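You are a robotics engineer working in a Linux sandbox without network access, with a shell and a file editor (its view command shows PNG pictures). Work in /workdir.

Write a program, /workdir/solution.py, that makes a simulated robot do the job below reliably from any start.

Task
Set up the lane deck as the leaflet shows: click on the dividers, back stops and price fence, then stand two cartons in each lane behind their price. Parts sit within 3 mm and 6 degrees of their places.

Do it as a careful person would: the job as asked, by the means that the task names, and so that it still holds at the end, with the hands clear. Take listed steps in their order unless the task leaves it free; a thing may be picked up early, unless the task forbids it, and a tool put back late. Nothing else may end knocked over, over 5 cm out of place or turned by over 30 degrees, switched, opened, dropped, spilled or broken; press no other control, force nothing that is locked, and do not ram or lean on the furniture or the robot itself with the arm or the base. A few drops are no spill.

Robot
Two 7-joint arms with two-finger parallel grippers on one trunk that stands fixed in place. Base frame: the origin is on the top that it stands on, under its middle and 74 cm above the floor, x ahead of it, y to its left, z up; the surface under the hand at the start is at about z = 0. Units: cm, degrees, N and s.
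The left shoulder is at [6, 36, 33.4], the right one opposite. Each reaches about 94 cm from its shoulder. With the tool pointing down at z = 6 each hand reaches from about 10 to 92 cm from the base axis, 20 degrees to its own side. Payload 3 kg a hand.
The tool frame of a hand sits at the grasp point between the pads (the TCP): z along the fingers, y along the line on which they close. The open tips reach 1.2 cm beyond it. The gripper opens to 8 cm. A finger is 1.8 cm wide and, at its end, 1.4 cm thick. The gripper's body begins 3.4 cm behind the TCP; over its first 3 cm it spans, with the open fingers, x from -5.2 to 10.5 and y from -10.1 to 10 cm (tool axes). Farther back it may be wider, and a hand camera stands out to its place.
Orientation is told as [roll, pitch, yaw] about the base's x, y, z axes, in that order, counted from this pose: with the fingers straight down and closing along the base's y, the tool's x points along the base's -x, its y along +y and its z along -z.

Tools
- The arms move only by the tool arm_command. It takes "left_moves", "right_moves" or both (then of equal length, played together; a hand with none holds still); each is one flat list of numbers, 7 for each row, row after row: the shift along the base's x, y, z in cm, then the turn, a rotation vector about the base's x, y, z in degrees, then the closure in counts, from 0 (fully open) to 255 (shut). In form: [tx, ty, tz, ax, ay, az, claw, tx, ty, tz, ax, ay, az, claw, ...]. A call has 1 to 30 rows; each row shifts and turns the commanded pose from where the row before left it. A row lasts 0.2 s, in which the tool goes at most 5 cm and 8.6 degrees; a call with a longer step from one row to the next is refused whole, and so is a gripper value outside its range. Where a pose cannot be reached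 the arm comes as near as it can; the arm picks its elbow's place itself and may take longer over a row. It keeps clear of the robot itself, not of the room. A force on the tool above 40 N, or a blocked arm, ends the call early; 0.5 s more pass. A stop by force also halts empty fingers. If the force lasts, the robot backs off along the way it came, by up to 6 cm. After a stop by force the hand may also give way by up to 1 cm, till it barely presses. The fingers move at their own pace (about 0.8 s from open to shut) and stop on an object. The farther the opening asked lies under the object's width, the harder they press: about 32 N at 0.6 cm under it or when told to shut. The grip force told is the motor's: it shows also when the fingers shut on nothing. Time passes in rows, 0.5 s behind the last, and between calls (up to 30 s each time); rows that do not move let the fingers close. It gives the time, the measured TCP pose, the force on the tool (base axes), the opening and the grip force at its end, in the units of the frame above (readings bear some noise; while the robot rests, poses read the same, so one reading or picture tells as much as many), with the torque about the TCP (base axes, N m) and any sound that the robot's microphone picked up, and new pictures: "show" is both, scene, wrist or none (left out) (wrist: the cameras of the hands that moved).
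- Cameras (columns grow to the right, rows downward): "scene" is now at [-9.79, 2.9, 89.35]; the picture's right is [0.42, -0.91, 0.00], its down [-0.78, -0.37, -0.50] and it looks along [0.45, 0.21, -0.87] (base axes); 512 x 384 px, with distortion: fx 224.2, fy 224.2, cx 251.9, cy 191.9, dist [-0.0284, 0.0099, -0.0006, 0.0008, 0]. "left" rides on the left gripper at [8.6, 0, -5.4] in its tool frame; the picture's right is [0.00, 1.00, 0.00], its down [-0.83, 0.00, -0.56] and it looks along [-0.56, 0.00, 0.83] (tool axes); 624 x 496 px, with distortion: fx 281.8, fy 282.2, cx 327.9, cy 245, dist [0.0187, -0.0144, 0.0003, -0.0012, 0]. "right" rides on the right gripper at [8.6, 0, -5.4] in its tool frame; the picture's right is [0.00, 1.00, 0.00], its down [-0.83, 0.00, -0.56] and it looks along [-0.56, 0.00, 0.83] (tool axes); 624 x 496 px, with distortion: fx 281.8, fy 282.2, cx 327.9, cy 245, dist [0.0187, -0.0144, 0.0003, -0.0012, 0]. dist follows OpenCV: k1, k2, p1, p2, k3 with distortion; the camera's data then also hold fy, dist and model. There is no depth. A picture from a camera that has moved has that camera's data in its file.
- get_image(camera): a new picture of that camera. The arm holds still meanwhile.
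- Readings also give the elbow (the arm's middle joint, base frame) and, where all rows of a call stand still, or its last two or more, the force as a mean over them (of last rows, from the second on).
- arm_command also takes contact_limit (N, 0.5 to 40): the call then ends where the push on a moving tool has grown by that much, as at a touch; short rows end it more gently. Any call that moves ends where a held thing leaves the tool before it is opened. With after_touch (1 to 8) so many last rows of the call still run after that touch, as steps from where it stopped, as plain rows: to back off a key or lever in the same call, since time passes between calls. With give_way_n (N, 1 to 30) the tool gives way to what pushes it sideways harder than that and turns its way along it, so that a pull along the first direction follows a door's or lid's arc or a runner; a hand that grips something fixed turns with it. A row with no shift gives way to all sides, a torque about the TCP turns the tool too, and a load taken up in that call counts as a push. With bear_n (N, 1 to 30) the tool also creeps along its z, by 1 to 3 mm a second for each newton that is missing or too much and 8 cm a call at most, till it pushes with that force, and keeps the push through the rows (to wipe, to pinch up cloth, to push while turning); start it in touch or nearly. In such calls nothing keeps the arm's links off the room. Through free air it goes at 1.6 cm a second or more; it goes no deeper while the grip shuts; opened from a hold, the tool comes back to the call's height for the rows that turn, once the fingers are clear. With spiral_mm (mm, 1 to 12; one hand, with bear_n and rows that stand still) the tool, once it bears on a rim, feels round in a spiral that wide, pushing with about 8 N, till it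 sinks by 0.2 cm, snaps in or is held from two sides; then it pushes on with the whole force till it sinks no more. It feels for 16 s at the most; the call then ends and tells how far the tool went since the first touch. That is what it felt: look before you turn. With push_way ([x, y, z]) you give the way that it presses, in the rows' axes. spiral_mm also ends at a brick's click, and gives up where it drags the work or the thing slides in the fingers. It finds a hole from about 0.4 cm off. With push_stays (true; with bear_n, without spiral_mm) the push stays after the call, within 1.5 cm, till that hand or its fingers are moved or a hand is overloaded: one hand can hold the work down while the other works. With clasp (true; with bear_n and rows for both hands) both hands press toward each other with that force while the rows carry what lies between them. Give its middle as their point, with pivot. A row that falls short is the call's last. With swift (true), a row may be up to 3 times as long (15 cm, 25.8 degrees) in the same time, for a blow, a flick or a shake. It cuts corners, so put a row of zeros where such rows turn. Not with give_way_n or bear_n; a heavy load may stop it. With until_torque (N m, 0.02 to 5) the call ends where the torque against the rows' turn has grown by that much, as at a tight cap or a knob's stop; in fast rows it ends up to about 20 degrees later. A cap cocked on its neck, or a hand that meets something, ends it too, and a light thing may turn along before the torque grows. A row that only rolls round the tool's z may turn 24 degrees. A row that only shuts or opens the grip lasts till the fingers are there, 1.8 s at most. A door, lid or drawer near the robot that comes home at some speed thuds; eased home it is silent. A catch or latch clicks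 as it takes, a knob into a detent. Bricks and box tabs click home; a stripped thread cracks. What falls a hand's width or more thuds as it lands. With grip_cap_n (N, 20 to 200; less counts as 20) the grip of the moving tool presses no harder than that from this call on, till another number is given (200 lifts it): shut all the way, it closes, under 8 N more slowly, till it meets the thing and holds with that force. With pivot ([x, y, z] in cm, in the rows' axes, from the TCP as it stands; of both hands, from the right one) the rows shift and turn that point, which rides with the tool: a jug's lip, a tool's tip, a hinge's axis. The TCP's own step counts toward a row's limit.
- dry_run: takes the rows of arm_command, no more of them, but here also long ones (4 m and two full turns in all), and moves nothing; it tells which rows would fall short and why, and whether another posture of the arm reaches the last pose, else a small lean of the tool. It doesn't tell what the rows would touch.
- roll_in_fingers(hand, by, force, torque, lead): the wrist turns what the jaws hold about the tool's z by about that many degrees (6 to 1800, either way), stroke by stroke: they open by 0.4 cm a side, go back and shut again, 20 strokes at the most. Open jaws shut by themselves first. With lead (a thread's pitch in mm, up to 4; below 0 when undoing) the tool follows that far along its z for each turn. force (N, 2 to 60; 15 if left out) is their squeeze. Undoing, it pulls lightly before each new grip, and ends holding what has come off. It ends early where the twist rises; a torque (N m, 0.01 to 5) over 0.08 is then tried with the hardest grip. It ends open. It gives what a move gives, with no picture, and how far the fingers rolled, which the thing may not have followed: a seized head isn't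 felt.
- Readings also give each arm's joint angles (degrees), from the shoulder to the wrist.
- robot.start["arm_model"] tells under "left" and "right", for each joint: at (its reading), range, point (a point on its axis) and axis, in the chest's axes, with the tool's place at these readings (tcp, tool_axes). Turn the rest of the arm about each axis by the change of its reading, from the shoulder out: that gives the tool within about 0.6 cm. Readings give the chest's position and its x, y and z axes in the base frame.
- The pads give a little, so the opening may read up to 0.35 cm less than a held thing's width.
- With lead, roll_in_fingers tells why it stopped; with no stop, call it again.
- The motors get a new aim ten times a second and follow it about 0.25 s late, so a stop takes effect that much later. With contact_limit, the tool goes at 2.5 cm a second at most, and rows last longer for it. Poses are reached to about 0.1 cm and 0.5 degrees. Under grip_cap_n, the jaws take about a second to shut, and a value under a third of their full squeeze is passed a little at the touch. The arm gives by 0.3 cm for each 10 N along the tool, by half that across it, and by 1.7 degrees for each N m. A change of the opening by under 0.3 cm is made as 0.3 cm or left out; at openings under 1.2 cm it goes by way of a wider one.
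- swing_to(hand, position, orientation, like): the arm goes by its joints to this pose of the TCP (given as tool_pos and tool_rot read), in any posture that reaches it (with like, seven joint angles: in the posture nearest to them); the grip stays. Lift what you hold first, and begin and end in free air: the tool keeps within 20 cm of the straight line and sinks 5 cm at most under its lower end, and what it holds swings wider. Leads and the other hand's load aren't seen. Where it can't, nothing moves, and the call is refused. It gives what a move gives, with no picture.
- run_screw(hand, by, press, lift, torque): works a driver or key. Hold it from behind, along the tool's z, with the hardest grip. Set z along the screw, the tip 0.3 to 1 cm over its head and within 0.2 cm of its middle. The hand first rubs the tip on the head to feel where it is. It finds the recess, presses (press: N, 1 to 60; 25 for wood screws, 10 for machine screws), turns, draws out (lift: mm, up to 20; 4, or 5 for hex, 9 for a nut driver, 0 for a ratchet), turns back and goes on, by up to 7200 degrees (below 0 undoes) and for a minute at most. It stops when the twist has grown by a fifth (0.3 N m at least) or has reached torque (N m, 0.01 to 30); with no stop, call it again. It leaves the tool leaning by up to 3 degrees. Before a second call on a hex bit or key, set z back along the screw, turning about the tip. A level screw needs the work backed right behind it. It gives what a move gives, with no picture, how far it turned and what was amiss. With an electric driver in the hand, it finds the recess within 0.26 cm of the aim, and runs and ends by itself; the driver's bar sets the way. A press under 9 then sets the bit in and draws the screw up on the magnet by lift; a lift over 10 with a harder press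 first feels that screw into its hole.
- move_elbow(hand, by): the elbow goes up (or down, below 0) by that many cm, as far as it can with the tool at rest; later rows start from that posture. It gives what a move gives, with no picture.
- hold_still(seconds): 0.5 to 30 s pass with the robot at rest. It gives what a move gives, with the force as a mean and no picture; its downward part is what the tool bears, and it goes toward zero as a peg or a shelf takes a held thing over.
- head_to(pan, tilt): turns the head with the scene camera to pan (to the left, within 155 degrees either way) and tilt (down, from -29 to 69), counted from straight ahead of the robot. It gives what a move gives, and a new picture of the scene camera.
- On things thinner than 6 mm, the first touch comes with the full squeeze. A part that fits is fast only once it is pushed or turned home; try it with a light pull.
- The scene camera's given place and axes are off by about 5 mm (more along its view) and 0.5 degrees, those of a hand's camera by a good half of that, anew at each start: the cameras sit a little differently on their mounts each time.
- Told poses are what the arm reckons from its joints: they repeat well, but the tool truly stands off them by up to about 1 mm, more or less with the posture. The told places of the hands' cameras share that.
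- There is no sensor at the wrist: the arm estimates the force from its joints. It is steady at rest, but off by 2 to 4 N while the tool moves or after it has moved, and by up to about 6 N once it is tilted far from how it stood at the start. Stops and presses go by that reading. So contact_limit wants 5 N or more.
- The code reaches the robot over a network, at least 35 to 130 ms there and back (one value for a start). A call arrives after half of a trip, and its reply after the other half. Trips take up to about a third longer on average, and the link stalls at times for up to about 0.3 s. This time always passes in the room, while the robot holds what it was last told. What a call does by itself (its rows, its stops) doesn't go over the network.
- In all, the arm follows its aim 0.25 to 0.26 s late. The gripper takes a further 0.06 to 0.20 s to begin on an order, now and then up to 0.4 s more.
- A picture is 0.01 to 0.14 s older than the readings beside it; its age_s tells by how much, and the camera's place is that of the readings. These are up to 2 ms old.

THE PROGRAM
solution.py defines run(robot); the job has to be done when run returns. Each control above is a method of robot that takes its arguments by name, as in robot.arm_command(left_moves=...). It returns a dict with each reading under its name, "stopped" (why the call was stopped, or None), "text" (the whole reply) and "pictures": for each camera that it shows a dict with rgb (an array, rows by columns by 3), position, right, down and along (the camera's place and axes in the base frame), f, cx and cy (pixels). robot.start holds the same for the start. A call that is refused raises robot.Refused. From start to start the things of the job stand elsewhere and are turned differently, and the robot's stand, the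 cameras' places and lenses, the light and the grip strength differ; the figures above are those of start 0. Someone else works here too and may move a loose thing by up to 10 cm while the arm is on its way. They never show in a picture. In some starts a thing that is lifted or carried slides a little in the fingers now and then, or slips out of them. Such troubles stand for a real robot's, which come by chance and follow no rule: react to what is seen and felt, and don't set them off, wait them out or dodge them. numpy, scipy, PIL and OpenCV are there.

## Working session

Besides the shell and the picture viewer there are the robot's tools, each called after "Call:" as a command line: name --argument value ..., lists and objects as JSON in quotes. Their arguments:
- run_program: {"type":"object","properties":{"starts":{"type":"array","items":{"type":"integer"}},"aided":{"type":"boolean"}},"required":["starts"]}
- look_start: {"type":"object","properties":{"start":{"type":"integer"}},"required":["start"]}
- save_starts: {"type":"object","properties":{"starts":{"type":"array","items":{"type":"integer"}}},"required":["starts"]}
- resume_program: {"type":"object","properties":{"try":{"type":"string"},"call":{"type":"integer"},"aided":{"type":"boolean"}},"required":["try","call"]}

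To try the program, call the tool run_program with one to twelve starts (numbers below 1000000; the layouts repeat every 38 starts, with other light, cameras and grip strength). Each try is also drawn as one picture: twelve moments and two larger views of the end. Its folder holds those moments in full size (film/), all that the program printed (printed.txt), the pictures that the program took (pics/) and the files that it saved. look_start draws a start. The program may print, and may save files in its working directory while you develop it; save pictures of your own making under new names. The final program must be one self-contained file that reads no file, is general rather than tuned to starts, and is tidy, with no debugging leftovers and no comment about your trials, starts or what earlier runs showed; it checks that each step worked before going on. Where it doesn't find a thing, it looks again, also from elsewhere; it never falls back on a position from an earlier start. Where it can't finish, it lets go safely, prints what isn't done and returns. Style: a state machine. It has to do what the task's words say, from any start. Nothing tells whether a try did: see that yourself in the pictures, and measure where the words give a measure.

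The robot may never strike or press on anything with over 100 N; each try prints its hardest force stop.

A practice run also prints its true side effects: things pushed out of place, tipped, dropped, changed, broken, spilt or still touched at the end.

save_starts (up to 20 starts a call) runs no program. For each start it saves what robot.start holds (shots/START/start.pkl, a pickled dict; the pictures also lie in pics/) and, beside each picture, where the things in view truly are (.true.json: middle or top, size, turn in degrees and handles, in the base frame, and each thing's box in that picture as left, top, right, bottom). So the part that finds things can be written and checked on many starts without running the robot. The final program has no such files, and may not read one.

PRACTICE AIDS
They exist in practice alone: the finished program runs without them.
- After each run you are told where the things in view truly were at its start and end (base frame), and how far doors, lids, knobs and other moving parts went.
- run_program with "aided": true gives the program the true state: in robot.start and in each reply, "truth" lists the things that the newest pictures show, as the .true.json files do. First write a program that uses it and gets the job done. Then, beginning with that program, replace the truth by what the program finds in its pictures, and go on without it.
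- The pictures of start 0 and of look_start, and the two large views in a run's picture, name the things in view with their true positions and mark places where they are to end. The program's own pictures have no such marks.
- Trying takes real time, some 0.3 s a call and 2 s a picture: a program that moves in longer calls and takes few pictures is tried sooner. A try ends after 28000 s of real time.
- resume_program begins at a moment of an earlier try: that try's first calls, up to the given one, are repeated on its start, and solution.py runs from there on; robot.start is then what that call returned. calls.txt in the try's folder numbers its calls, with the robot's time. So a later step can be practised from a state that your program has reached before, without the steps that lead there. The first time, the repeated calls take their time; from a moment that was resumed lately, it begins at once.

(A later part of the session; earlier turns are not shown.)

```bash
cd /workdir && cat src/e_plan.py
```

```text
# ---------------------------------------------------------------------------------------- planning

TABLE_BOX = box(-60, 140, -130, 130, -5, 0)
WALL_BOX = box(39, 60, -130, 100, 0, 150)
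APPROACH = 5.0
HOPELESS = 20.0


class Grip:
    """A way to hold a part: the tool's pose in the part's frame, its way out in its own, and the openings."""

    def __init__(self, tool, width, cost=0.0, way_out=-Z, openings=None):
        self.tool, self.width, self.cost, self.way_out = tool, width, cost, way_out
        self.before, self.after = openings or (max(width + 1.3, 2.0), max(width + 0.7, 1.4))
        self.hand_before, self.hand_after = hand_boxes(self.before), hand_boxes(self.after)
        self.stands = tool[2, 2] < -0.4 and moved(tool, CUBE @ self.hand_after[:, :3, :3].swapaxes(1, 2)
                                                  + self.hand_after[:, None, :3, 3])[..., 2].min() > 0.15

    def backed(self, tool, distance=APPROACH):
        return tool @ shift(*distance * self.way_out)


def grips(kind, across, width, points, leans=range(0, 360, 15), towards=-Z):
    """Grips that close along one axis at points (x, y, z, cost), leaning about that axis."""
    found = []
    for (*point, cost), lean, closing in itertools.product(points, leans, (across, -across)):
        fingers = moved(spin(*lean * across), towards)
        found.append(Grip(pose(point, np.array([np.cross(closing, fingers), closing, fingers]).T), width, cost))
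    gaps = clearance([grip.tool @ grip.hand_after for grip in found], kind.shape.boxes)
    return [grip for grip, gap in zip(found, gaps) if gap > 0.09]


def top_grips(kind, across, width, points, lean):
    """Grips on a standing part, which the hand leaves straight upwards."""
    return [Grip(grip.tool, width, grip.cost + (math.degrees(math.acos(min(1, -grip.tool[2, 2]))) / 30) ** 2, grip.tool[2, :3])
            for grip in grips(kind, across, width, points, range(-lean, lean + 1, 15)) if grip.stands]


OPEN_HAND, SHUT_HAND = (Grip(TOOL_DOWN, opening, openings=(opening, opening)) for opening in (FULL_OPENING, 0.0))
ALONG_DIVIDER, ALONG_FENCE = (0, -2, 2, -4, 4), (-1.6, 1.6, -3.6, 3.6, -6, 6, -10, 10)
TOP_GRIPS = {
    DIVIDER: top_grips(DIVIDER, Y, 0.3, [(x, 0, z, abs(x) / 2 + z - 3.1) for x in ALONG_DIVIDER for z in (3.1, 3.6, 4.1)], 45),
    STOP: top_grips(STOP, X, 0.4, [(-1.1, 0, 5.0, 0), (-1.1, 0, 5.5, 0.4)], 30)
    + top_grips(STOP, Y, 4.2, [(-1.1, 0, 5.4, 1.0), (-1.1, 0, 5.8, 1.4)], 45),
    FENCE: top_grips(FENCE, X, 0.3, [(-0.65, y, z, z - 2.9 + abs(y) / 4) for y in ALONG_FENCE for z in (2.9, 3.4, 3.9)], 30)}
ALL_GRIPS = {
    DIVIDER: grips(DIVIDER, Y, 0.3, [(x, 0, z, abs(x) / 8 + z / 2 - 1.3) for x in (*ALONG_DIVIDER, -5.5, 5.5) for z in (2.6, 3.6)])
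    + grips(DIVIDER, Y, 1.6, [(x, 0, z, 0.5 - z) for x in (*ALONG_DIVIDER, -5.5, 5.5) for z in (0.3, -0.4)])
    + [grip for side in (1, -1) for grip in grips(DIVIDER, Z, FOOT, [(x, 1.5 * side, FOOT / 2, 1) for x in (*ALONG_DIVIDER, -5.2, 5.2)],
                                                  [0], -side * Y)],
    STOP: grips(STOP, X, 0.4, [(-1.1, y, z, 0) for y in (0, -1.4, 1.4) for z in (4.6, 5.2)])
    + grips(STOP, Y, 4.2, [(0.4, 0, 0.4, 0), (1.0, 0, 0.4, 0.4), (-0.7, 0, 0.6, 0.2), (-1.4, 0, 0.6, 0.5), (-1.1, 0, 3, 1), (-1.1, 0, 5, 1)])
    + grips(STOP, Z, FOOT, [(0.8, y, FOOT / 2, 0.5) for y in (-1.6, 1.6)], towards=-X),
    FENCE: grips(FENCE, X, 0.3, [(-0.65, y, z, abs(y) / 4 + z - 2.6) for y in ALONG_FENCE for z in (2.6, 3.6)])
    + grips(FENCE, Z, FOOT, [(x, y, FOOT / 2, abs(y) / 4) for x in (0.9, 1.2) for y in ALONG_FENCE], towards=-X)
    + grips(FENCE, X, 1.6, [(0, y, z, abs(y) / 4 + 0.5 - z) for y in ALONG_FENCE for z in (0.3, -0.4)])
    + grips(FENCE, Z, 3.4, [(x, y, 1.7, abs(y) / 4 + 1) for x in (-0.7, -1.3) for y in ALONG_FENCE], (-15, 0, 15), X)
    + grips(FENCE, spin(y=27)[2, :3], 3.75, [(-0.95, y, 1.21, abs(y) / 4 + 2) for y in ALONG_FENCE], [0], spin(y=27)[0, :3])}
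for carton, (_, depth, height) in zip(CARTONS, LANES):
    TOP_GRIPS[carton] = (top_grips(carton, Y, CARTON_WIDTH, [(0, 0, height - down, 1.3 - down) for down in (1.3, 0.7, 0.2, -0.1)], 45)
                         + top_grips(carton, X, depth, [(0, 0, height - down, 2.3 - down) for down in (1.3, 0.0)], 45))
    ALL_GRIPS[carton] = (
        grips(carton, Y, CARTON_WIDTH, [(x * depth, 0, z, abs(x)) for x in (0, -0.25, 0.25, -0.5, 0.5) for z in (0.9, height / 2, height - 0.9)])
        + grips(carton, X, depth, [(0, y, z, abs(y) / 6) for y in (0, -1.7, 1.7) for z in (0.9, height / 2, height - 0.9)]))


def crowding(first, second, least=2.0):
    """What it costs that the boxes of one arm come near those of the other."""
    gaps = clearance(first, second, far=7.0)
    return np.where(gaps > least, 7 - gaps, np.inf)


class Place:
    """Where one part belongs, and its rank in the order of the work."""

    def __init__(self, name, kind, frame, rank):
        self.name, self.kind, self.frame, self.rank = name, kind, frame, rank


def leaflet_steps(deck):
    """The places, step by step as the leaflet has them; low cartons go first, to leave the fingers room."""
    ranks = itertools.count()

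    def place(name, kind, x, y):
        return Place(name, kind, deck @ shift(x, y, DECK_TOP), next(ranks))

    def row(name, ahead):
        return [place(f'{name} {CARTONS[lane].name}', CARTONS[lane],
                      LANE_FRONT + 0.2 + 0.3 * ahead + (ahead + 0.5) * LANES[lane][1], LANE_Y[lane])
                for lane in np.argsort([height for _, _, height in LANES])]

    return [[place(f'divider {at + 1}', DIVIDER, 0, DIVIDER_Y[at]) for at in reversed(range(len(DIVIDER_Y)))],
            [place(f'back stop {at + 1}', STOP, STOP_X[at], LANE_Y[at]) for at in reversed(range(len(LANES)))],
            [place('price fence', FENCE, FENCE_X, 0)], row('rear', 1), row('front', 0)]


class Move:
    """One part's way, in one hand, to a goal: its place, or a spot on the table."""

    def __init__(self, arm, thing, grip, goal, place=None, cost=0.0):
        self.arm, self.thing, self.grip, self.goal, self.place, self.cost = arm, thing, grip, goal, place, cost
        self.hold, self.tries = grip.tool, 0
        self.tool_at_lift = self.target = None

    @property
    def grasp(self):
        return self.thing.frame @ self.hold

    @property
    def held(self):
        """The part's pose, reckoned from the hand's."""
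        return self.arm.tool @ inverse(self.hold)

    @property
    def body(self):
        """The boxes of the hand and its load, in the tool's frame."""
        return np.concatenate([hand_boxes(self.grip.width), inverse(self.hold) @ self.thing.kind.shape.boxes])


class Handover(Move):
    """A fallen part's way to a pose in the air, in which the other hand can take it by its top."""


class Press(Move):
    """A second press on a clicked part that may have come loose."""


class Push(Move):
    """A part's way before the fingers, which go from the start to the end."""

    def __init__(self, arm, thing, fingers, start, end, goal, cost):
        grip = Grip(inverse(thing.frame) @ start, fingers.width, 0, start[2, :3], (fingers.width,) * 2)
        super().__init__(arm, thing, grip, goal, None, cost)
        self.end = end


def cheapest_first(moves):
    return sorted(moves, key=lambda move: move.cost)


def varied(moves):
    """The best of the moves, with no more than two for one hand and grip, and those to goals well apart."""
    picked = []
    for move in cheapest_first(moves):
        alike = [other for other in picked if other.arm is move.arm and other.grip is move.grip]
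        if len(alike) < 2 and all(np.linalg.norm(other.goal - move.goal) > 8 for other in alike):
            picked.append(move)
    return picked[:24]


class Room:
    """What stands where, and the ways between."""

    def __init__(self, arms, deck):
        self.arms, self.deck, self.things, self.unseen = arms, deck, [], []
        self.failed_grasps, self.used_spots = [], []
        self.trunk = [Thing(HEAD_POLE, shift()), *(Thing(ARM_FOOT, shift(*arm.chain.shoulder[:2])) for arm in arms)]
        self.trunk_boxes, self.fixtures = np.concatenate([part.boxes for part in self.trunk]), []
        self.clutter = [deck @ box(-25, 39, -55, 50, 0, 9), deck @ box(22, 39, -35, 35, 0, 27), deck @ box(-30, 39, -130, -55, 0, 20)]

    def others(self, thing=None):
        return [other for other in (*self.things, *self.fixtures, *self.trunk, Thing(DECK, self.deck)) if other is not thing]

    def obstacles(self, without=None):
        """Boxes round all but the robot, which keeps its links clear of itself; the table comes first."""
        return np.concatenate([[TABLE_BOX, self.deck @ WALL_BOX, *self.clutter, *self.unseen],
                               *(other.boxes for other in self.others(without) if other not in self.trunk)])

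    def reach_costs(self, arm, tools, options, obstacles, taking=True):
        """What it costs the arm to come to, or leave, each of these poses with these grips (inf: it can't)."""
        tools, obstacles = np.array(tools), np.array([*obstacles, *arm.keep_out])
        hands = np.array([grip.hand_before if taking else grip.hand_after for grip in options])
        ways_out = (tools[:, :3, :3] @ np.array([grip.way_out for grip in options])[..., None])[..., 0]
        cramping = [shift(*arm.partner.chain.shoulder[:2]) @ box(-12, 12, -11, 11, 0, 70), *self.trunk[0].boxes]
        costs = np.zeros(len(tools))
        for distance, whole_arm in ((0, False), (APPROACH / 2, False), (APPROACH, False), (0, True), (APPROACH, True)):
            left = np.flatnonzero(np.isfinite(costs))
            if not len(left):
                break
            poses = tools[left]
            poses[:, :3, 3] += distance * ways_out[left]
            if whole_arm:
                joints, strain = arm.chain.solve(poses)
                links = arm.chain.link_boxes(joints)[:, 1:]
                costs[left] += np.where(clearance(links, obstacles, far=0.1) > 0, strain / 2, np.inf)
                costs[left] += (6 - clearance(np.concatenate([links, poses[:, None] @ hands[left]], 1), cramping, far=6)) / 3
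            else:
                gaps = clearance(poses[:, None] @ hands[left], [*obstacles, *self.trunk_boxes], far=1.0)
                costs[left] += np.where(gaps > 0.12, (1 if distance else 2) * (1 - gaps) ** 2, np.inf)
        return costs

    def route(self, arm, start, goal, body, obstacles, margin, joints=None, pace=3.8):
        """The lowest way up, across and down on which the boxes of the body keep the margin, or None."""
        def gaps(path):
            bodies = np.array(path)[:, None] @ body
            return np.minimum(clearance(bodies, boxes[~tall], margin + 0.1), clearance(bodies, boxes[tall], margin + 0.1) + slack)

        obstacles = np.array([*obstacles, *arm.keep_out])
        boxes = np.concatenate([obstacles, self.trunk_boxes])
        tall = boxes[:, 2, 3] + np.abs(boxes[:, 2, :3]).sum(1) > 50
        slack = margin + 0.3 - clearance(np.array([start, goal])[:, None] @ body, boxes[tall], margin + 0.3).min()
        least = min(0.3, gaps([start, goal]).min()) - 0.1
        for floor in np.arange(min(start[2, 3], goal[2, 3]), 50, 1.0):
            ends = [raised(end, max(0, floor - end[2, 3])) for end in (start, goal)]
            if gaps(ends).min() < margin:
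                continue
            first = arm.chain.solve(ends[:1], None if joints is None else joints[None])[0][0]
            across = arm.chain.sweep(*ends, first, arm.chain.solve(ends[1:])[0][0], pace)
            between = [pose((a[:3, 3] + b[:3, 3]) / 2, b[:3, :3]) for a, b in zip([ends[0], *across], across)]
            if gaps(across + between).min() < margin:
                continue
            path = line(start, ends[0], 2.0) + across + line(ends[1], goal, 2.0)
            angles, strain = arm.chain.solve(path)
            if gaps(path).min() > least and np.isfinite(strain).all() and \
                    clearance(arm.chain.link_boxes(angles)[:, 1:], obstacles, far=0.1).min() > 0:
                return path
        return None

    def hover(self, move):
        """The tool's pose over the goal at which the load is still clear of all round it."""
        heights = np.arange(0 if isinstance(move, Handover) else 1.8, 14, 0.5)
        gaps = clearance([raised(move.goal, height) @ move.thing.kind.shape.boxes for height in heights], self.obstacles(move.thing))
        return raised(move.goal @ move.hold, heights[np.argmax(gaps > 1.0)])

    def takes(self, arm, thing, options=None):
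        """The grips with which the arm can take the thing, as (cost, grip), the cheapest first."""
        options = options or (TOP_GRIPS if thing.upright else ALL_GRIPS)[thing.kind]
        tools = thing.frame @ np.array([grip.tool for grip in options])
        costs = [grip.cost for grip in options] + self.reach_costs(arm, tools, options, self.obstacles(thing))
        costs += 0 if thing.upright else 3 * (1 + tools[:, 2, 2])
        for tool in [tool for which, tool in self.failed_grasps if which is arm]:
            costs += 4 * np.exp(-(((tools - tool) * (3, 3, 3, 0.4)) ** 2).sum((1, 2)) / 2)
        return [(costs[at], options[at]) for at in np.argsort(costs) if np.isfinite(costs[at])]

    def endings(self, arm, thing, takes, goals, goal_costs, place=None):
        """The moves that set the thing down at one of the goals, from takes given as (cost, grip)."""
        found = []
        for cost, grip in takes[:1500 // len(goals)] if len(goals) else ():
            costs = cost + goal_costs + self.reach_costs(arm, goals @ grip.tool, [grip] * len(goals), self.obstacles(thing), False)
            found += [Move(arm, thing, grip, goal, place, cost) for goal, cost in zip(goals, costs) if np.isfinite(cost)]
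        return found

    def moves(self, thing, goals, goal_costs, options=None):
        """The moves that stand the thing at one of the goals."""
        return [move for arm in self.arms for move in self.endings(
            arm, thing, [(cost, grip) for cost, grip in self.takes(arm, thing, options) if grip.stands], goals, goal_costs)]

    def placings(self, thing, place, from_anywhere=False):
        """The moves that bring the standing thing to the place, the cheapest first; what clicks is held over its studs."""
        goals, found = np.array(place.kind.twins(place.frame)), []
        costs = np.array([apart(thing.frame, goal)[1] / 120 for goal in goals]) + apart(thing.frame, place.frame)[0] / 15
        for arm in self.arms:
            takes = [(grip.cost, grip) for grip in TOP_GRIPS[thing.kind]] if from_anywhere else self.takes(arm, thing)
            if thing.kind not in CARTONS:
                takes = [(cost + grip.cost, grip) for cost, grip in takes if (np.abs(grip.tool[:2, 3]) < (2.1, 3.7)).all()]
            found += self.endings(arm, thing, takes, goals, costs, place)
        return cheapest_first(found)

    def stagings(self, thing, place, can_end):
        """Moves that stand the thing on the table where it can be taken with a grip that also suits its place."""
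        frames, costs = self.spots(thing)
        onward = np.full(len(frames), np.inf)
        for last in itertools.islice(filter(can_end, self.placings(thing, place, True)[:40]), 12) if len(frames) else ():
            taking = self.reach_costs(last.arm, frames @ last.grip.tool, [last.grip] * len(frames), self.obstacles(thing))
            onward = np.minimum(onward, last.cost + taking)
        costs += onward
        best = [at for at in np.argsort(costs) if np.isfinite(costs[at]) and not thing.is_at(frames[at], 2, 10)][:25]
        for options in (TOP_GRIPS, ALL_GRIPS):
            yield from varied(self.moves(thing, frames[best], costs[best], options[thing.kind]))

    def pressings(self, thing):
        """The moves that press the clicked part once more, the cheapest first."""
        return [Press(move.arm, thing, move.grip, move.goal, move.place) for move in self.placings(thing, thing.place)
                if apart(move.goal, thing.frame)[1] < 90][:10]

    def handovers(self, giver, thing, takes):
        """The moves that hold the thing out to the other hand, from takes given as (cost, grip)."""
        tops, obstacles, pairs = TOP_GRIPS[thing.kind], self.obstacles(thing), []
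        for cost, grip in takes[:40]:
            costs = crowding([top.tool @ top.hand_before for top in tops], grip.tool @ grip.hand_after)
            costs += [cost + top.cost / 2 for top in tops]
            pairs += [(costs[at], grip, tops[at]) for at in np.argsort(costs)[:2] if np.isfinite(costs[at])]
        return [move for cost, grip, top in sorted(pairs, key=lambda pair: pair[0])[:8]
                for move in self.meetings(giver, thing, grip, top, cost, obstacles)]

    def meetings(self, giver, thing, grip, top, cost, obstacles):
        """The best handovers from one grip to another, with the two hands leaning towards each other."""
        between = unit(grip.tool[:3, 2] + top.tool[:3, 2] + 0.01 * top.tool[:3, 0])
        tips = [pose(rotation=Rotation.align_vectors([-Z], [unit(between + bias * top.tool[:3, 2])])[0].as_matrix()) for bias in (0, 1)]
        turns = [spin(z=yaw) @ tip @ shift(*-thing.kind.shape.middle) for tip in tips for yaw in range(0, 360, 30)]
        turns = [turn for turn in turns if (turn @ (grip.tool - top.tool))[1, 2] * giver.side <= 0]
        frames = np.array([shift(*point) @ turn for point in grid((26, 36, 44), (-12, 0, 12), (14, 20)).reshape(-1, 3) for turn in turns])
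        costs = cost + frames[:, 2, 3] / 6 + self.reach_costs(giver, frames @ grip.tool, [grip] * len(frames), obstacles, False)
        frames, costs = frames[np.isfinite(costs)], costs[np.isfinite(costs)]
        if not len(frames):
            return []
        costs += self.reach_costs(giver.partner, frames @ top.tool, [top] * len(frames), obstacles)
        costs += 3 - clearance(shift(z=-14) @ frames[:, None] @ thing.kind.shape.boxes, obstacles[1:]).clip(0)
        links = [arm.chain.link_boxes(arm.chain.solve(frames @ one.tool)[0]) for arm, one in ((giver, grip), (giver.partner, top))]
        costs += crowding(*links)
        return [Handover(giver, thing, grip, frames[at], None, costs[at]) for at in np.argsort(costs)[:3] if np.isfinite(costs[at])]

    def receptions(self, given):
        """The moves by which the free hand can take the part that the other one holds out, the cheapest first."""
        arm, thing, giver_boxes = given.arm.partner, given.thing, given.arm.boxes()
        moves = [Move(arm, thing, grip, thing.frame, None, cost / 2) for cost, grip in self.takes(arm, thing, TOP_GRIPS[thing.kind])]
        for move in moves:
            move.cost += crowding([move.grasp @ move.grip.hand_before], giver_boxes, 1.0)[0]
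        return cheapest_first([move for move in moves if np.isfinite(move.cost)])[:15]

    def fits(self, move):
        """Whether the hand, as it holds the part now, has room at the goal."""
        grip = Grip(move.hold, move.grip.width, 0, move.grip.way_out)
        return bool(self.endings(move.arm, move.thing, [(0, grip)], np.array([move.goal]), 0))

    def spots(self, thing, tip=np.eye(4), away_from=()):
        """Poses in which the thing, turned so, may rest on the free table, and how awkward each is."""
        spots = np.array([(x, y, yaw) for x in (-14, -6, 2, 9, 12, 15) for y in range(-42, 43, 6) for yaw in range(-180, 180, 45)])
        frames = np.array([self.deck @ shift(x, y) @ spin(z=yaw) for x, y, yaw in spots]) @ thing.kind.resting(tip)
        gaps = clearance(frames[:, None] @ thing.kind.shape.boxes, [*self.obstacles(thing)[1:], *self.trunk_boxes], far=6)
        costs = np.linalg.norm(frames[:, :3, 3] - thing.middle, axis=1) / 20 + (6 - gaps) / 2 + np.abs(spots[:, 1]) / 30
        costs += np.abs(spots[:, 2]) / 180 * (tip[2, 2] == 1)
        for point in self.used_spots:
            costs += 3 * (np.linalg.norm(frames[:, :3, 3] - point, axis=1) < 2)
        for point in away_from:
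            gaps[np.linalg.norm(frames[:, :3, 3] - point, axis=1) < 17] = 0
        best = [at for at in np.argsort(costs) if gaps[at] > 2][:120]
        return frames[best], costs[best]

    def pushes(self, thing):
        """The ways to shove the thing to where it is easier to grip, the cheapest first."""
        fingers, obstacles, found = OPEN_HAND if thing.kind is FENCE else SHUT_HAND, self.obstacles(thing), []
        if thing.kind is FENCE:
            ways = [(0, aside, 1.55 + lean / 100, lean, 0) for lean in (0, 3, 6, 10, 14, 18) for aside in (0, -1.5, 1.5, -3, 3)]
        else:
            ways = [(heading, 0, thing.lowest + height, 0, yaw)
                    for heading in range(0, 360, 45) for height in (1.55, 2.2, 3.2) for yaw in range(0, 360, 90)]
        for heading, group in itertools.groupby(ways, key=lambda way: way[0]):
            course = shift(*thing.middle[:2]) @ pose(rotation=self.deck[:3, :3]) @ spin(z=heading)
            lanes = np.array([[course @ shift(behind, aside, height) @ spin(y=-lean) @ spin(z=yaw) @ TOOL_DOWN
                               for behind in np.arange(10, -14, -0.1)] for _, aside, height, lean, yaw in group])

            def meeting(frame, gap):
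                gaps = [clearance(lane[:, None] @ fingers.hand_before, frame @ thing.kind.shape.boxes, 1) for lane in lanes]
                return np.array([lane[np.argmax(gap > along)] for lane, along in zip(lanes, gaps)])

            local, starts = inverse(course) @ thing.frame, meeting(thing.frame, 0.4)
            squared = spin(z=math.degrees(math.atan(local[0, 1] / local[1, 1])) if thing.kind is FENCE else 0)
            start_costs = [self.reach_costs(arm, starts, [fingers] * len(lanes), self.obstacles()) for arm in self.arms]
            for distance in np.arange(1.5, 12, 0.5 if thing.kind is FENCE else 1.5) if np.isfinite(start_costs).any() else ():
                goal = course @ shift(-distance) @ squared @ local
                room = clearance([raised(goal, 0.3) @ thing.kind.shape.boxes], [*obstacles, *self.trunk_boxes])[0]
                if room < -0.3:
                    break
                ends = meeting(goal, 0)
                afterwards = min([HOPELESS, *(cost for arm in self.arms for cost, _ in self.suppose(thing, goal, self.takes, arm, thing))])
                for arm, costs in zip(self.arms, start_costs):
                    costs = costs + self.reach_costs(arm, ends, [fingers] * len(lanes), obstacles) + afterwards + distance / 10
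                    found += [Push(arm, thing, fingers, start, end, goal, cost + abs(moved(inverse(course), end[:3, 3])[1]) / 5)
                              for start, end, cost in zip(starts, ends, costs) if np.isfinite(cost) and apart(start, end)[0] > 1]
        return cheapest_first(found)

    @staticmethod
    def suppose(thing, frame, question, *arguments):
        """The answer to the question if the thing stood in that pose."""
        true_frame, thing.frame = thing.frame, frame
        answer = question(*arguments)
        thing.frame = true_frame
        return answer

    def rightings(self, thing, away_from=()):
        """Moves that stand the thing on the free table or, if it has fallen, hand it over to be stood there."""
        spots = self.spots(thing, away_from=away_from)
        yield from varied(self.moves(thing, *spots))
        if thing.upright:
            yield from varied(self.moves(thing, *spots, ALL_GRIPS[thing.kind]))
        else:
            yield from cheapest_first([move for arm in self.arms for move in self.handovers(arm, thing, self.takes(arm, thing))])[:12]

    def layings(self, thing):
        """Moves that lay the fallen thing, as it is, on the free table where it can be righted."""
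        spots = self.spots(thing, pose(rotation=thing.frame[:3, :3]))
        moves = cheapest_first([move for arm in self.arms for move in self.endings(arm, thing, self.takes(arm, thing), *spots)])
        tried = []
        for move in moves:
            if len(tried) < 8 and not any(np.less(apart(move.goal, goal), (15, 30)).all() for goal in [thing.frame, *tried]):
                tried.append(move.goal)
                if self.suppose(thing, thing.kind.laid_down(move.goal), lambda: any(self.rightings(thing))):
                    yield from [other for other in moves if other.goal is move.goal or np.allclose(other.goal, move.goal)][:3]

    def shifts(self, thing, away_from=()):
        """Moves that bring the thing nearer to standing free on the table."""
        yield from self.rightings(thing, away_from)
        if not thing.upright:
            yield from self.layings(thing)

    def options(self, place, can_end):
        """Moves that help to fill the place, the most direct first."""
        loose = [thing for thing in self.things if not thing.place]
        on_deck = [thing for thing in loose if clearance([thing.boxes], [self.deck @ DECK_BOX @ np.diag((1, 1, 12, 1))])[0] < 0]
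        intruders = [thing for thing in on_deck if clearance([thing.boxes], place.frame @ place.kind.shape.boxes)[0] < 0.1]
        fitting = [thing for thing in loose if thing.kind is place.kind and set(intruders) <= {thing}]
        for thing in loose:
            if thing.kind is FENCE and thing.upright and not any(self.takes(arm, thing) for arm in self.arms):
                yield from [push for push in self.pushes(thing)[:6] if push.cost < HOPELESS]
        for thing in on_deck:
            if thing in fitting and thing.upright:
                yield from self.placings(thing, place)[:6]
            yield from self.shifts(thing)
        for thing in on_deck:
            yield from self.pushes(thing)[:6]
        moves = [move for thing in fitting if thing.upright for move in self.placings(thing, place)]
        yield from sorted(moves, key=lambda move: move.cost + move.arm.parked)[:40]
        for thing in sorted(fitting, key=lambda thing: not thing.upright):
            yield from self.stagings(thing, place, can_end) if thing.upright else self.shifts(thing)
            if thing.kind is FENCE:
                yield from self.pushes(thing)[:6]
        cramped = [thing.middle for thing in (intruders or fitting)[:1]] + [place.frame[:3, 3]]
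        movable = loose + [thing for thing in self.things if thing.kind in CARTONS and thing.place and thing.place.rank > place.rank]
        gaps = [np.linalg.norm(thing.middle - cramped, axis=1).min() for thing in movable]
        for thing in [movable[at] for at in np.argsort(gaps) if 0 < gaps[at] < 15 and (intruders or fitting)]:
            yield from self.shifts(thing, cramped)
        for thing in fitting:
            yield from self.pushes(thing)[:6]

    def onward(self, move):
        """Other ends for a move whose part is in the hand: standing on the table, in the other hand, or laid down."""
        arm, thing = move.arm, move.thing
        takes = [(0, Grip(move.hold, move.grip.width, 0, move.grip.way_out))]
        avoided = [move.goal[:3, 3]] if move.tries > 1 and not move.place else []
        yield from cheapest_first(self.endings(arm, thing, takes, *self.spots(thing, away_from=avoided)))[:20]
        if move.tries < 2:
            yield from [other for other in cheapest_first(self.handovers(arm, thing, takes))
                        if np.greater(apart(other.goal, move.goal), (5, 20)).any()]
        for tip in [pose(rotation=(move.tool_at_lift @ inverse(move.hold))[:3, :3]), *thing.kind.rests[1:]]:
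            yield from cheapest_first(self.endings(arm, thing, takes, *self.spots(thing, pose(rotation=tip[:3, :3]), avoided)))[:10]

    def sights(self, arm, target, distance, pitch, yaw):
        """Poses of the tool from which its camera looks at the target, those nearest the wish first."""
        options = grid(pitch + np.arange(-30, 31, 10), (-20, 0, 20), yaw + np.arange(-45, 46, 15)).reshape(-1, 3)
        tools = Rotation.from_euler('yxz', options, degrees=True).as_matrix()
        tools = np.array([pose(rotation=rotation) for rotation in tools]) @ TOOL_DOWN
        cameras = tools @ CAMERA_ON_TOOL
        tools[:, :3, 3] = target - distance * cameras[:, :3, :3] @ unit(np.array([0, -0.16, 1])) - cameras[:, :3, 3]
        costs = self.reach_costs(arm, tools, [OPEN_HAND] * len(tools), self.obstacles())
        costs += (((options - (pitch, 0, yaw)) / (15, 15, 25)) ** 2).sum(1)
        costs[clearance(tools[:, None] @ hand_boxes(FULL_OPENING), [*self.obstacles(), *self.trunk_boxes]) < 2.5] = np.inf
        return [tools[at] for at in np.argsort(costs)[:5] if np.isfinite(costs[at])]
```

```bash
cd /workdir && grep -n "pop" runs/028_start9/notes.txt | head -12 | cut -c1-330; echo; sed -n 585,700p runs/028_start9/notes.txt | cut -c1-260
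```

```text
200:  #150 arm_c left rows=1 t=255.5 [33.34, 46.48, 4.61] [-0.5, 15.0, 0.3] F [1.1, -3.8, -1.1] w 0.25 e 63.69 q [-29, 8, 7, 164, -15, 23, -7] HEARD pop
237:  #175 arm_c left rows=1 t=285.4 [33.43, 46.34, 4.5] [0.0, 14.9, 0.3] F [1.4, 3.6, 0.6] w 0.25 e 63.6 q [-30, 8, 8, 164, -17, 23, -5] HEARD pop
240:  #177 arm_c left rows=1 t=287.7 [33.41, 46.35, 4.49] [0.0, 14.8, 0.5] F [3.0, 4.8, -0.1] w 0.25 e 63.6 q [-30, 8, 8, 164, -17, 23, -5] HEARD pop
257:  #188 arm_c left rows=1 t=301.8 [33.37, 38.65, 4.5] [0.1, 29.9, 0.5] F [0.8, 3.4, -1.1] w 0.25 e 62.71 q [-25, 12, 18, 157, -10, 42, 4] HEARD pop
271:  #197 arm_c left rows=1 t=313.0 [33.43, 38.65, 4.47] [0.0, 30.2, 0.0] F [0.2, 2.4, -1.2] w 0.25 e 62.61 q [-24, 12, 18, 156, -10, 42, 3] HEARD pop
288:  #208 arm_c left rows=1 t=327.1 [33.41, 38.65, 4.52] [0.0, 30.2, -0.1] F [0.2, 0.2, -1.4] w 0.25 e 62.61 q [-24, 12, 17, 156, -10, 42, 3] HEARD pop
323:  #230 arm_c left rows=1 t=353.7 [33.33, 46.35, 4.54] [0.2, 15.0, 0.5] F [2.9, 1.3, 0.8] w 0.25 e 63.58 q [-30, 8, 8, 164, -17, 23, -4] HEARD pop
340:  #241 arm_c left rows=1 t=368.2 [33.32, 38.63, 4.49] [0.2, 29.5, 0.0] F [1.1, 1.8, 0.1] w 0.25 e 62.69 q [-25, 12, 18, 157, -10, 42, 4] HEARD pop
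357:  #252 arm_c left rows=1 t=382.1 [33.41, 38.62, 4.53] [-0.1, 30.2, -0.1] F [0.5, 0.8, -0.8] w 0.25 e 62.6 q [-24, 12, 18, 157, -10, 42, 3] HEARD pop
392:  #274 arm_c left rows=1 t=409.9 [33.39, 46.39, 4.51] [-0.2, 15.2, 0.3] F [1.2, 2.7, 0.8] w 0.25 e 63.61 q [-30, 8, 8, 164, -16, 24, -5] HEARD pop
409:  #285 arm_c left rows=1 t=423.8 [33.37, 38.61, 4.58] [0.0, 30.2, 0.1] F [1.0, 2.6, 0.1] w 0.25 e 62.69 q [-26, 12, 20, 157, -10, 43, 4] HEARD pop
429:  #298 arm_c left rows=1 t=440.1 [33.37, 38.64, 4.54] [0.2, 30.2, 0.5] F [2.5, 3.5, 1.0] w 0.25 e 62.6 q [-25, 12, 19, 157, -10, 42, 4] HEARD pop

  #397 arm_c left rows=1 t=563.9 [33.3, 38.69, 4.49] [0.1, 29.9, 0.0] F [-0.7, 4.6, 0.7] w 0.25 e 62.6 q [-29, 12, 22, 157, -12, 42, 5]
STATE release 
  #398 arm_c left rows=1 t=565.2 [33.3, 38.69, 4.48] [0.0, 29.9, 0.0] F [0.4, 0.2, -0.5] w 1.46 e 62.6 q [-29, 12, 22, 157, -12, 42, 4]
  #399 arm_c left rows=4 t=566.6 [33.3, 38.63, 9.52] [0.1, 29.8, 0.0] F [0.1, -1.4, -3.6] w 1.46 e 64.89 q [-29, 1, 24, 158, -4, 50, -2]
STATE choose 27
STATE secure 
STATE approach 
  #402 arm_c left rows=3 t=571.1 [33.42, 38.58, 9.48] [0.2, 29.6, 0.1] F [0.3, 0.4, 0.6] w 2.04 e 64.79 q [-29, 1, 24, 158, -4, 50, -1]
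  #403 picture 53 left
    TRUTH approach divider off(tool) [-0.03  0.11 -0.02] tilt 0 yaw -90.0 mine -90.0 
   agree approach price fence [47.52 36.24  1.7 ] 1.00 0.03 
  #404 arm_c left rows=2 t=572.8 [33.4, 38.55, 7.42] [0.2, 29.6, 0.1] F [1.7, 0.6, -0.8] w 2.04 e 64.1 q [-29, 6, 24, 158, -6, 47, 1]
  #405 arm_c left rows=6 t=574.6 [33.41, 38.66, 4.49] [0.2, 29.6, 0.1] F [0.1, 1.0, 1.5] w 2.04 e 62.71 q [-28, 12, 21, 157, -11, 42, 4]
STATE grip 
  #406 arm_c left rows=1 t=575.8 [33.41, 38.7, 4.5] [0.1, 29.6, 0.0] F [1.1, 3.2, 1.0] w 0.25 e 62.7 q [-28, 12, 21, 157, -11, 42, 4]
STATE press_again 
  #407 arm_c left rows=5 t=577.3 [33.41, 38.7, 4.49] [0.2, 29.6, 0.0] F [-4.5, 2.1, 29.8] w 0.25 e 62.6 q [-28, 12, 21, 157, -12, 42, 4]
  #408 arm_c left rows=1 t=578.1 [33.41, 38.7, 4.49] [0.1, 29.6, 0.0] F [3.2, 3.6, 0.9] w 0.25 e 62.7 q [-28, 12, 21, 157, -11, 42, 4]
STATE release 
  #409 arm_c left rows=1 t=579.2 [33.32, 38.66, 4.48] [0.1, 29.6, 0.0] F [1.1, 1.3, 0.0] w 1.46 e 62.7 q [-28, 12, 21, 157, -11, 42, 4]
  #410 arm_c left rows=4 t=580.6 [33.33, 38.57, 9.49] [0.1, 29.5, 0.0] F [0.4, -0.1, -1.5] w 1.46 e 64.93 q [-28, 1, 24, 159, -3, 50, -2]
STATE choose 28
STATE secure 
STATE approach 
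  #413 arm_c left rows=5 t=584.4 [33.39, 46.33, 9.52] [-0.1, 14.9, -0.1] F [1.3, 1.0, -0.2] w 2.04 e 65.5 q [-34, -4, 16, 166, -6, 33, -13]
  #414 picture 54 left
    TRUTH approach divider off(tool) [-0.03  0.11 -0.01] tilt 0 yaw -90.0 mine 90.0 
   agree approach back stop [42.07 56.67  2.8 ] 0.99 0.68 
   agree approach price fence [47.52 36.24  1.7 ] 0.99 0.34 
  #415 arm_c left rows=2 t=586.2 [33.33, 46.35, 7.47] [-0.1, 15.0, 0.4] F [3.9, 1.1, 0.7] w 2.04 e 64.9 q [-35, 0, 15, 165, -10, 29, -10]
  #416 arm_c left rows=6 t=587.9 [33.38, 46.4, 4.49] [-0.1, 15.0, 0.4] F [1.1, -0.3, 0.8] w 2.04 e 63.59 q [-35, 8, 13, 164, -18, 23, -4]
STATE grip 
  #417 arm_c left rows=1 t=588.9 [33.37, 46.39, 4.49] [-0.1, 14.9, 0.3] F [1.2, -0.5, 0.9] w 0.25 e 63.59 q [-35, 8, 13, 164, -18, 23, -4]
STATE press_again 
  #418 arm_c left rows=5 t=590.4 [33.38, 46.4, 4.49] [0.0, 15.0, 0.4] F [-6.8, -3.0, 30.5] w 0.25 e 63.49 q [-39, 8, 16, 164, -20, 24, -3]
  #419 arm_c left rows=1 t=591.2 [33.37, 46.39, 4.49] [0.0, 14.9, 0.3] F [3.5, 2.3, 0.5] w 0.25 e 63.49 q [-39, 8, 16, 164, -20, 23, -3]
STATE release 
  #420 arm_c left rows=1 t=592.5 [33.28, 46.36, 4.46] [0.0, 14.9, 0.3] F [0.9, -0.1, -1.0] w 1.46 e 63.59 q [-39, 8, 16, 164, -20, 23, -3]
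  #421 arm_c left rows=4 t=593.9 [33.31, 46.41, 9.53] [0.0, 14.8, 0.4] F [-1.4, 1.3, -2.3] w 1.46 e 65.49 q [-38, -5, 19, 166, -6, 33, -13]
STATE choose 29
STATE secure 
  #423 arm_c left rows=16 t=604.1 [11.97, 89.9, 39.37] [0.0, -0.1, 70.1] F [1.3, 1.1, -1.0] w 7.98 e 65.38 q [-68, -3, -15, 113, -1, 70, -13]
  #424 swing left rows=0 t=605.2 [11.98, 89.89, 39.37] [0.1, -0.1, 70.0] F [1.3, 1.1, -1.0] w 7.98 e 65.38 q [-68, -3, -15, 113, -1, 70, -13]
STATE approach 
  #427 arm_c right rows=30 t=614.0 [29.25, 1.37, 28.96] [0.1, 0.2, 138.2] F [0.2, 1.3, 0.0] w 1.99 e 64.98 q [13, -21, 44, 142, 18, 56, -94]
  #428 arm_c right rows=15 t=617.7 [33.33, 23.18, 9.51] [0.0, 0.5, -180.0] F [1.4, -1.2, 0.5] w 1.99 e 51.5 q [30, 44, 39, 102, -38, 47, -92]
  #429 move_ right rows=0 t=619.0 [33.34, 23.18, 9.53] [0.0, 0.4, 180.0] F [0.5, -1.2, 0.5] w 1.99 e 53.61 q [47, 38, 20, 103, -19, 42, -103]
  #430 picture 55 right
    TRUTH approach divider off(tool) [ 0.03 -0.11  0.  ] tilt 0 yaw -90.0 mine -90.0 
PRINT divider: it is not where it was seen
STATE search_near 
  #432 arm_c right rows=30 t=627.4 [41.98, -48.12, 33.89] [-0.1, 0.6, 34.4] F [2.0, -0.1, 1.2] w 8.01 e 64.81 q [-8, -30, -10, 147, -6, 63, -48]
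  #433 arm_c right rows=15 t=630.9 [11.97, -90.05, 39.4] [0.1, 0.6, -70.0] F [1.5, 1.0, -0.2] w 8.01 e 65.28 q [-45, -3, -38, 112, -2, 71, -12]
  #434 swing right rows=0 t=633.5 [11.97, -90.09, 39.43] [0.1, 0.4, -69.8] F [0.8, 0.7, 0.4] w 8.01 e 65.28 q [-66, -3, -18, 112, -1, 71, -13]
  #436 arm_c left rows=21 t=638.5 [41.01, 23.16, 25.91] [0.2, 30.1, 0.2] F [0.9, 1.7, -0.6] w 7.98 e 65.59 q [-22, -9, 37, 136, 12, 81, 9]
  #437 picture 56 left
  #439 arm_c left rows=11 t=641.7 [33.12, 21.9, 21.14] [-0.2, 5.1, 75.2] F [4.1, 0.6, -0.8] w 7.98 e 59.31 q [-16, -46, 49, 168, 48, 56, 67]
  #440 move_ left rows=0 t=643.2 [33.13, 21.9, 21.18] [-0.3, 5.1, 75.1] F [2.7, 1.1, 0.6] w 7.98 e 63.78 q [12, -35, 17, 170, 21, 44, 86]
  #441 picture 57 left
  #443 arm_c left rows=9 t=645.9 [31.92, 22.94, 21.2] [-0.1, 5.1, 10.1] F [0.5, -0.5, -0.1] w 7.98 e 64.09 q [21, -34, 5, 170, 8, 49, 30]
  #444 picture 58 left
  #446 arm_c left rows=11 t=649.1 [32.86, 24.59, 21.15] [-0.2, 4.9, -69.9] F [2.9, -0.2, 1.5] w 7.98 e 64.1 q [31, -34, -8, 170, -11, 48, -38]
  #447 picture 59 left
  #449 arm_c left rows=11 t=652.3 [37.58, 25.62, 20.62] [-0.3, -4.8, -150.0] F [-0.2, 1.3, 1.7] w 7.98 e 64.31 q [49, -29, -36, 163, -18, 46, -120]
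  #450 picture 60 left
   agree update rose soap carton [39.53 -5.28  4.25] 0.92 2.92 
   agree update rose soap carton [46.89 14.56  4.25] 0.90 4.53 
   agree update air freshener carton [15.08 -4.77  3.9 ] 0.97 1.70 
   agree update air freshener carton [20.62  6.29  3.9 ] 0.95 2.93 
   agree update flush block carton [39.45  6.41  3.5 ] 0.76 4.39 
   agree update flush block carton [46.2   5.52  3.5 ] 0.83 3.46 
   agree update moth ball carton [32.99  0.77  3.7 ] 0.93 2.70 
   agree update moth ball carton [32.06  7.34  3.7 ] 0.88 4.14 
   agree update back stop [62.54 59.82  2.8 ] 0.95 0.75 
   agree update back stop [48.83 62.28  2.8 ] 0.97 1.32 
   agree update back stop [40.4  64.31  2.8 ] 0.89 0.84 
   agree update back stop [42.07 56.67  2.8 ] 0.93 2.03 
   agree update price fence [47.52 36.24  1.7 ] 0.97 3.48 
   agree update divider [33.37 30.89  3.4 ] 0.63 4.51 at place
   agree update divider [33.36 46.29  3.4 ] 0.68 3.25 at place
   agree update divider [33.38 15.49  3.4 ] 0.52 4.35 at place
   agree update divider [33.37 38.59  3.4 ] 0.58 3.84 at place
STATE choose 30
STATE secure 
  #452 arm_c left rows=30 t=668.4 [11.91, 90.03, 39.42] [-0.3, 0.2, 70.0] F [1.3, 0.0, -1.5] w 7.98 e 65.3 q [-29, -5, -53, 112, -4, 71, -11]
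  #453 swing left rows=0 t=670.7 [11.94, 90.0, 39.44] [-0.1, 0.0, 70.0] F [1.7, -2.6, 0.0] w 7.98 e 65.4 q [-76, -3, -7, 113, 0, 70, -14]
STATE approach 
  #456 arm_c right rows=30 t=678.8 [28.25, 1.73, 28.87] [0.1, -11.6, 126.9] F [-1.5, -0.6, 0.5] w 2.02 e 65.59 q [26, -20, 29, 145, 26, 52, -89]
  #457 arm_c right rows=16 t=682.5 [33.46, 30.83, 9.53] [0.1, -14.9, 179.5] F [0.7, 0.7, 0.9] w 2.02 e 45.19 q [44, 56, 30, 75, -13, 61, -109]
  #458 picture 61 right
    TRUTH approach divider off(tool) [ 0.03 -0.11 -0.01] tilt 0 yaw -90.0 mine -90.0 
   agree approach price fence [47.52 36.39  1.7 ] 0.00 0.00 
   agree approach divider [33.32 23.24  3.4 ] 0.36 0.89 
  #459 arm_c right rows=3 t=684.3 [33.32, 30.81, 7.41] [0.1, -14.9, 180.0] F [0.2, 0.1, 1.4] w 2.02 e 44.11 q [44, 58, 29, 74, -13, 60, -110]
  #460 arm_c right rows=6 t=686.1 [33.26, 30.86, 4.58] [0.2, -14.9, 180.0] F [0.9, -0.4, 0.1] w 2.02 e 42.4 q [45, 61, 29, 73, -14, 58, -110]
STATE grip 
  #461 arm_c right rows=1 t=687.0 [33.24, 30.93, 4.57] [-0.1, -14.8, -179.9] F [1.1, 2.3, 0.1] w 0.25 e 42.4 q [45, 61, 29, 73, -14, 58, -110] HEARD pop
STATE press_again 
  #462 arm_c right rows=5 t=688.6 [33.25, 31.01, 4.54] [-0.2, -14.9, -179.9] F [-1.8, -1.4, 14.2] w 0.25 e 42.29 q [45, 61, 29, 73, -14, 58, -110] HEARD snap
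  #463 arm_c right rows=1 t=689.4 [33.25, 31.01, 4.54] [-0.1, -14.9, -179.9] F [2.5, 8.2, 0.0] w 0.25 e 42.29 q [45, 61, 29, 73, -14, 58, -110]
STATE release 
  #464 arm_c right rows=1 t=690.7 [33.25, 31.01, 4.53] [-0.1, -14.9, -179.9] F [0.9, -0.8, 0.0] w 1.46 e 42.29 q [45, 61, 29, 73, -14, 58, -110]
  #465 arm_c right rows=4 t=692.1 [33.2, 30.76, 9.52] [-0.1, -14.8, -180.0] F [1.7, -0.4, 0.8] w 1.46 e 45.41 q [44, 56, 30, 75, -13, 61, -110]
STATE choose 31
STATE secure 
  #467 arm_c right rows=30 t=703.4 [43.13, -44.35, 33.55] [0.2, -6.1, 34.9] F [-0.6, 0.0, 1.0] w 7.98 e 64.51 q [-22, -32, 7, 150, 10, 58, -56]
  #468 arm_c right rows=16 t=707.1 [11.98, -90.04, 39.44] [0.0, 0.3, -70.6] F [1.1, 0.5, 0.9] w 7.98 e 65.4 q [-66, -3, -18, 112, -1, 71, -12]
  #469 swing right rows=0 t=709.1 [11.94, -90.01, 39.44] [-0.1, 0.1, -70.3] F [1.1, 0.5, 1.2] w 7.98 e 65.42 q [-66, -3, -18, 113, -1, 70, -13]
STATE approach 
  #472 arm_c left rows=18 t=713.5 [33.32, 38.55, 9.55] [-0.2, 30.1, 0.1] F [-0.5, 0.8, 1.8] w 2.04 e 64.8 q [-35, 1, 30, 158, -3, 51, -1]
  #473 picture 62 left
    TRUTH approach divider off(tool) [-0.03  0.11 -0.02] tilt 0 yaw -90.0 mine -90.0 
   agree approach price fence [47.52 36.39  1.7 ] 0.88 0.03 
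   agree approach divider [33.32 23.24  3.4 ] 0.36 0.86 
  #474 arm_c left rows=3 t=715.2 [33.46, 38.69, 7.46] [-0.2, 30.0, 0.2] F [0.4, -0.5, -0.8] w 2.04 e 64.03 q [-35, 6, 29, 158, -7, 47, 1]
  #475 arm_c left rows=6 t=717.0 [33.41, 38.64, 4.56] [-0.2, 30.0, 0.1] F [0.5, 1.5, 1.1] w 2.04 e 62.5 q [-38, 13, 30, 156, -14, 43, 7]
```

```bash
cd /workdir && grep -c "pop" runs/*/notes.txt | grep -v ":0"; ls runs/028_start9 | head; ls runs/028_start9/pics | wc -l; df -h /workdir | tail -1
```

```text
runs/010_start1/notes.txt:1
runs/010_start14/notes.txt:14
runs/014_start3/notes.txt:1
runs/015_start3/notes.txt:1
runs/017_start1/notes.txt:2
runs/017_start2/notes.txt:1
runs/019_start0/notes.txt:1
runs/019_start10/notes.txt:1
runs/023_start2/notes.txt:1
runs/028_start9/notes.txt:1227
calls.txt
film
film.png
notes.txt
pics
printed.txt
solution.py
3262
/dev/vda        252G  6.8G   75G   9% /
```

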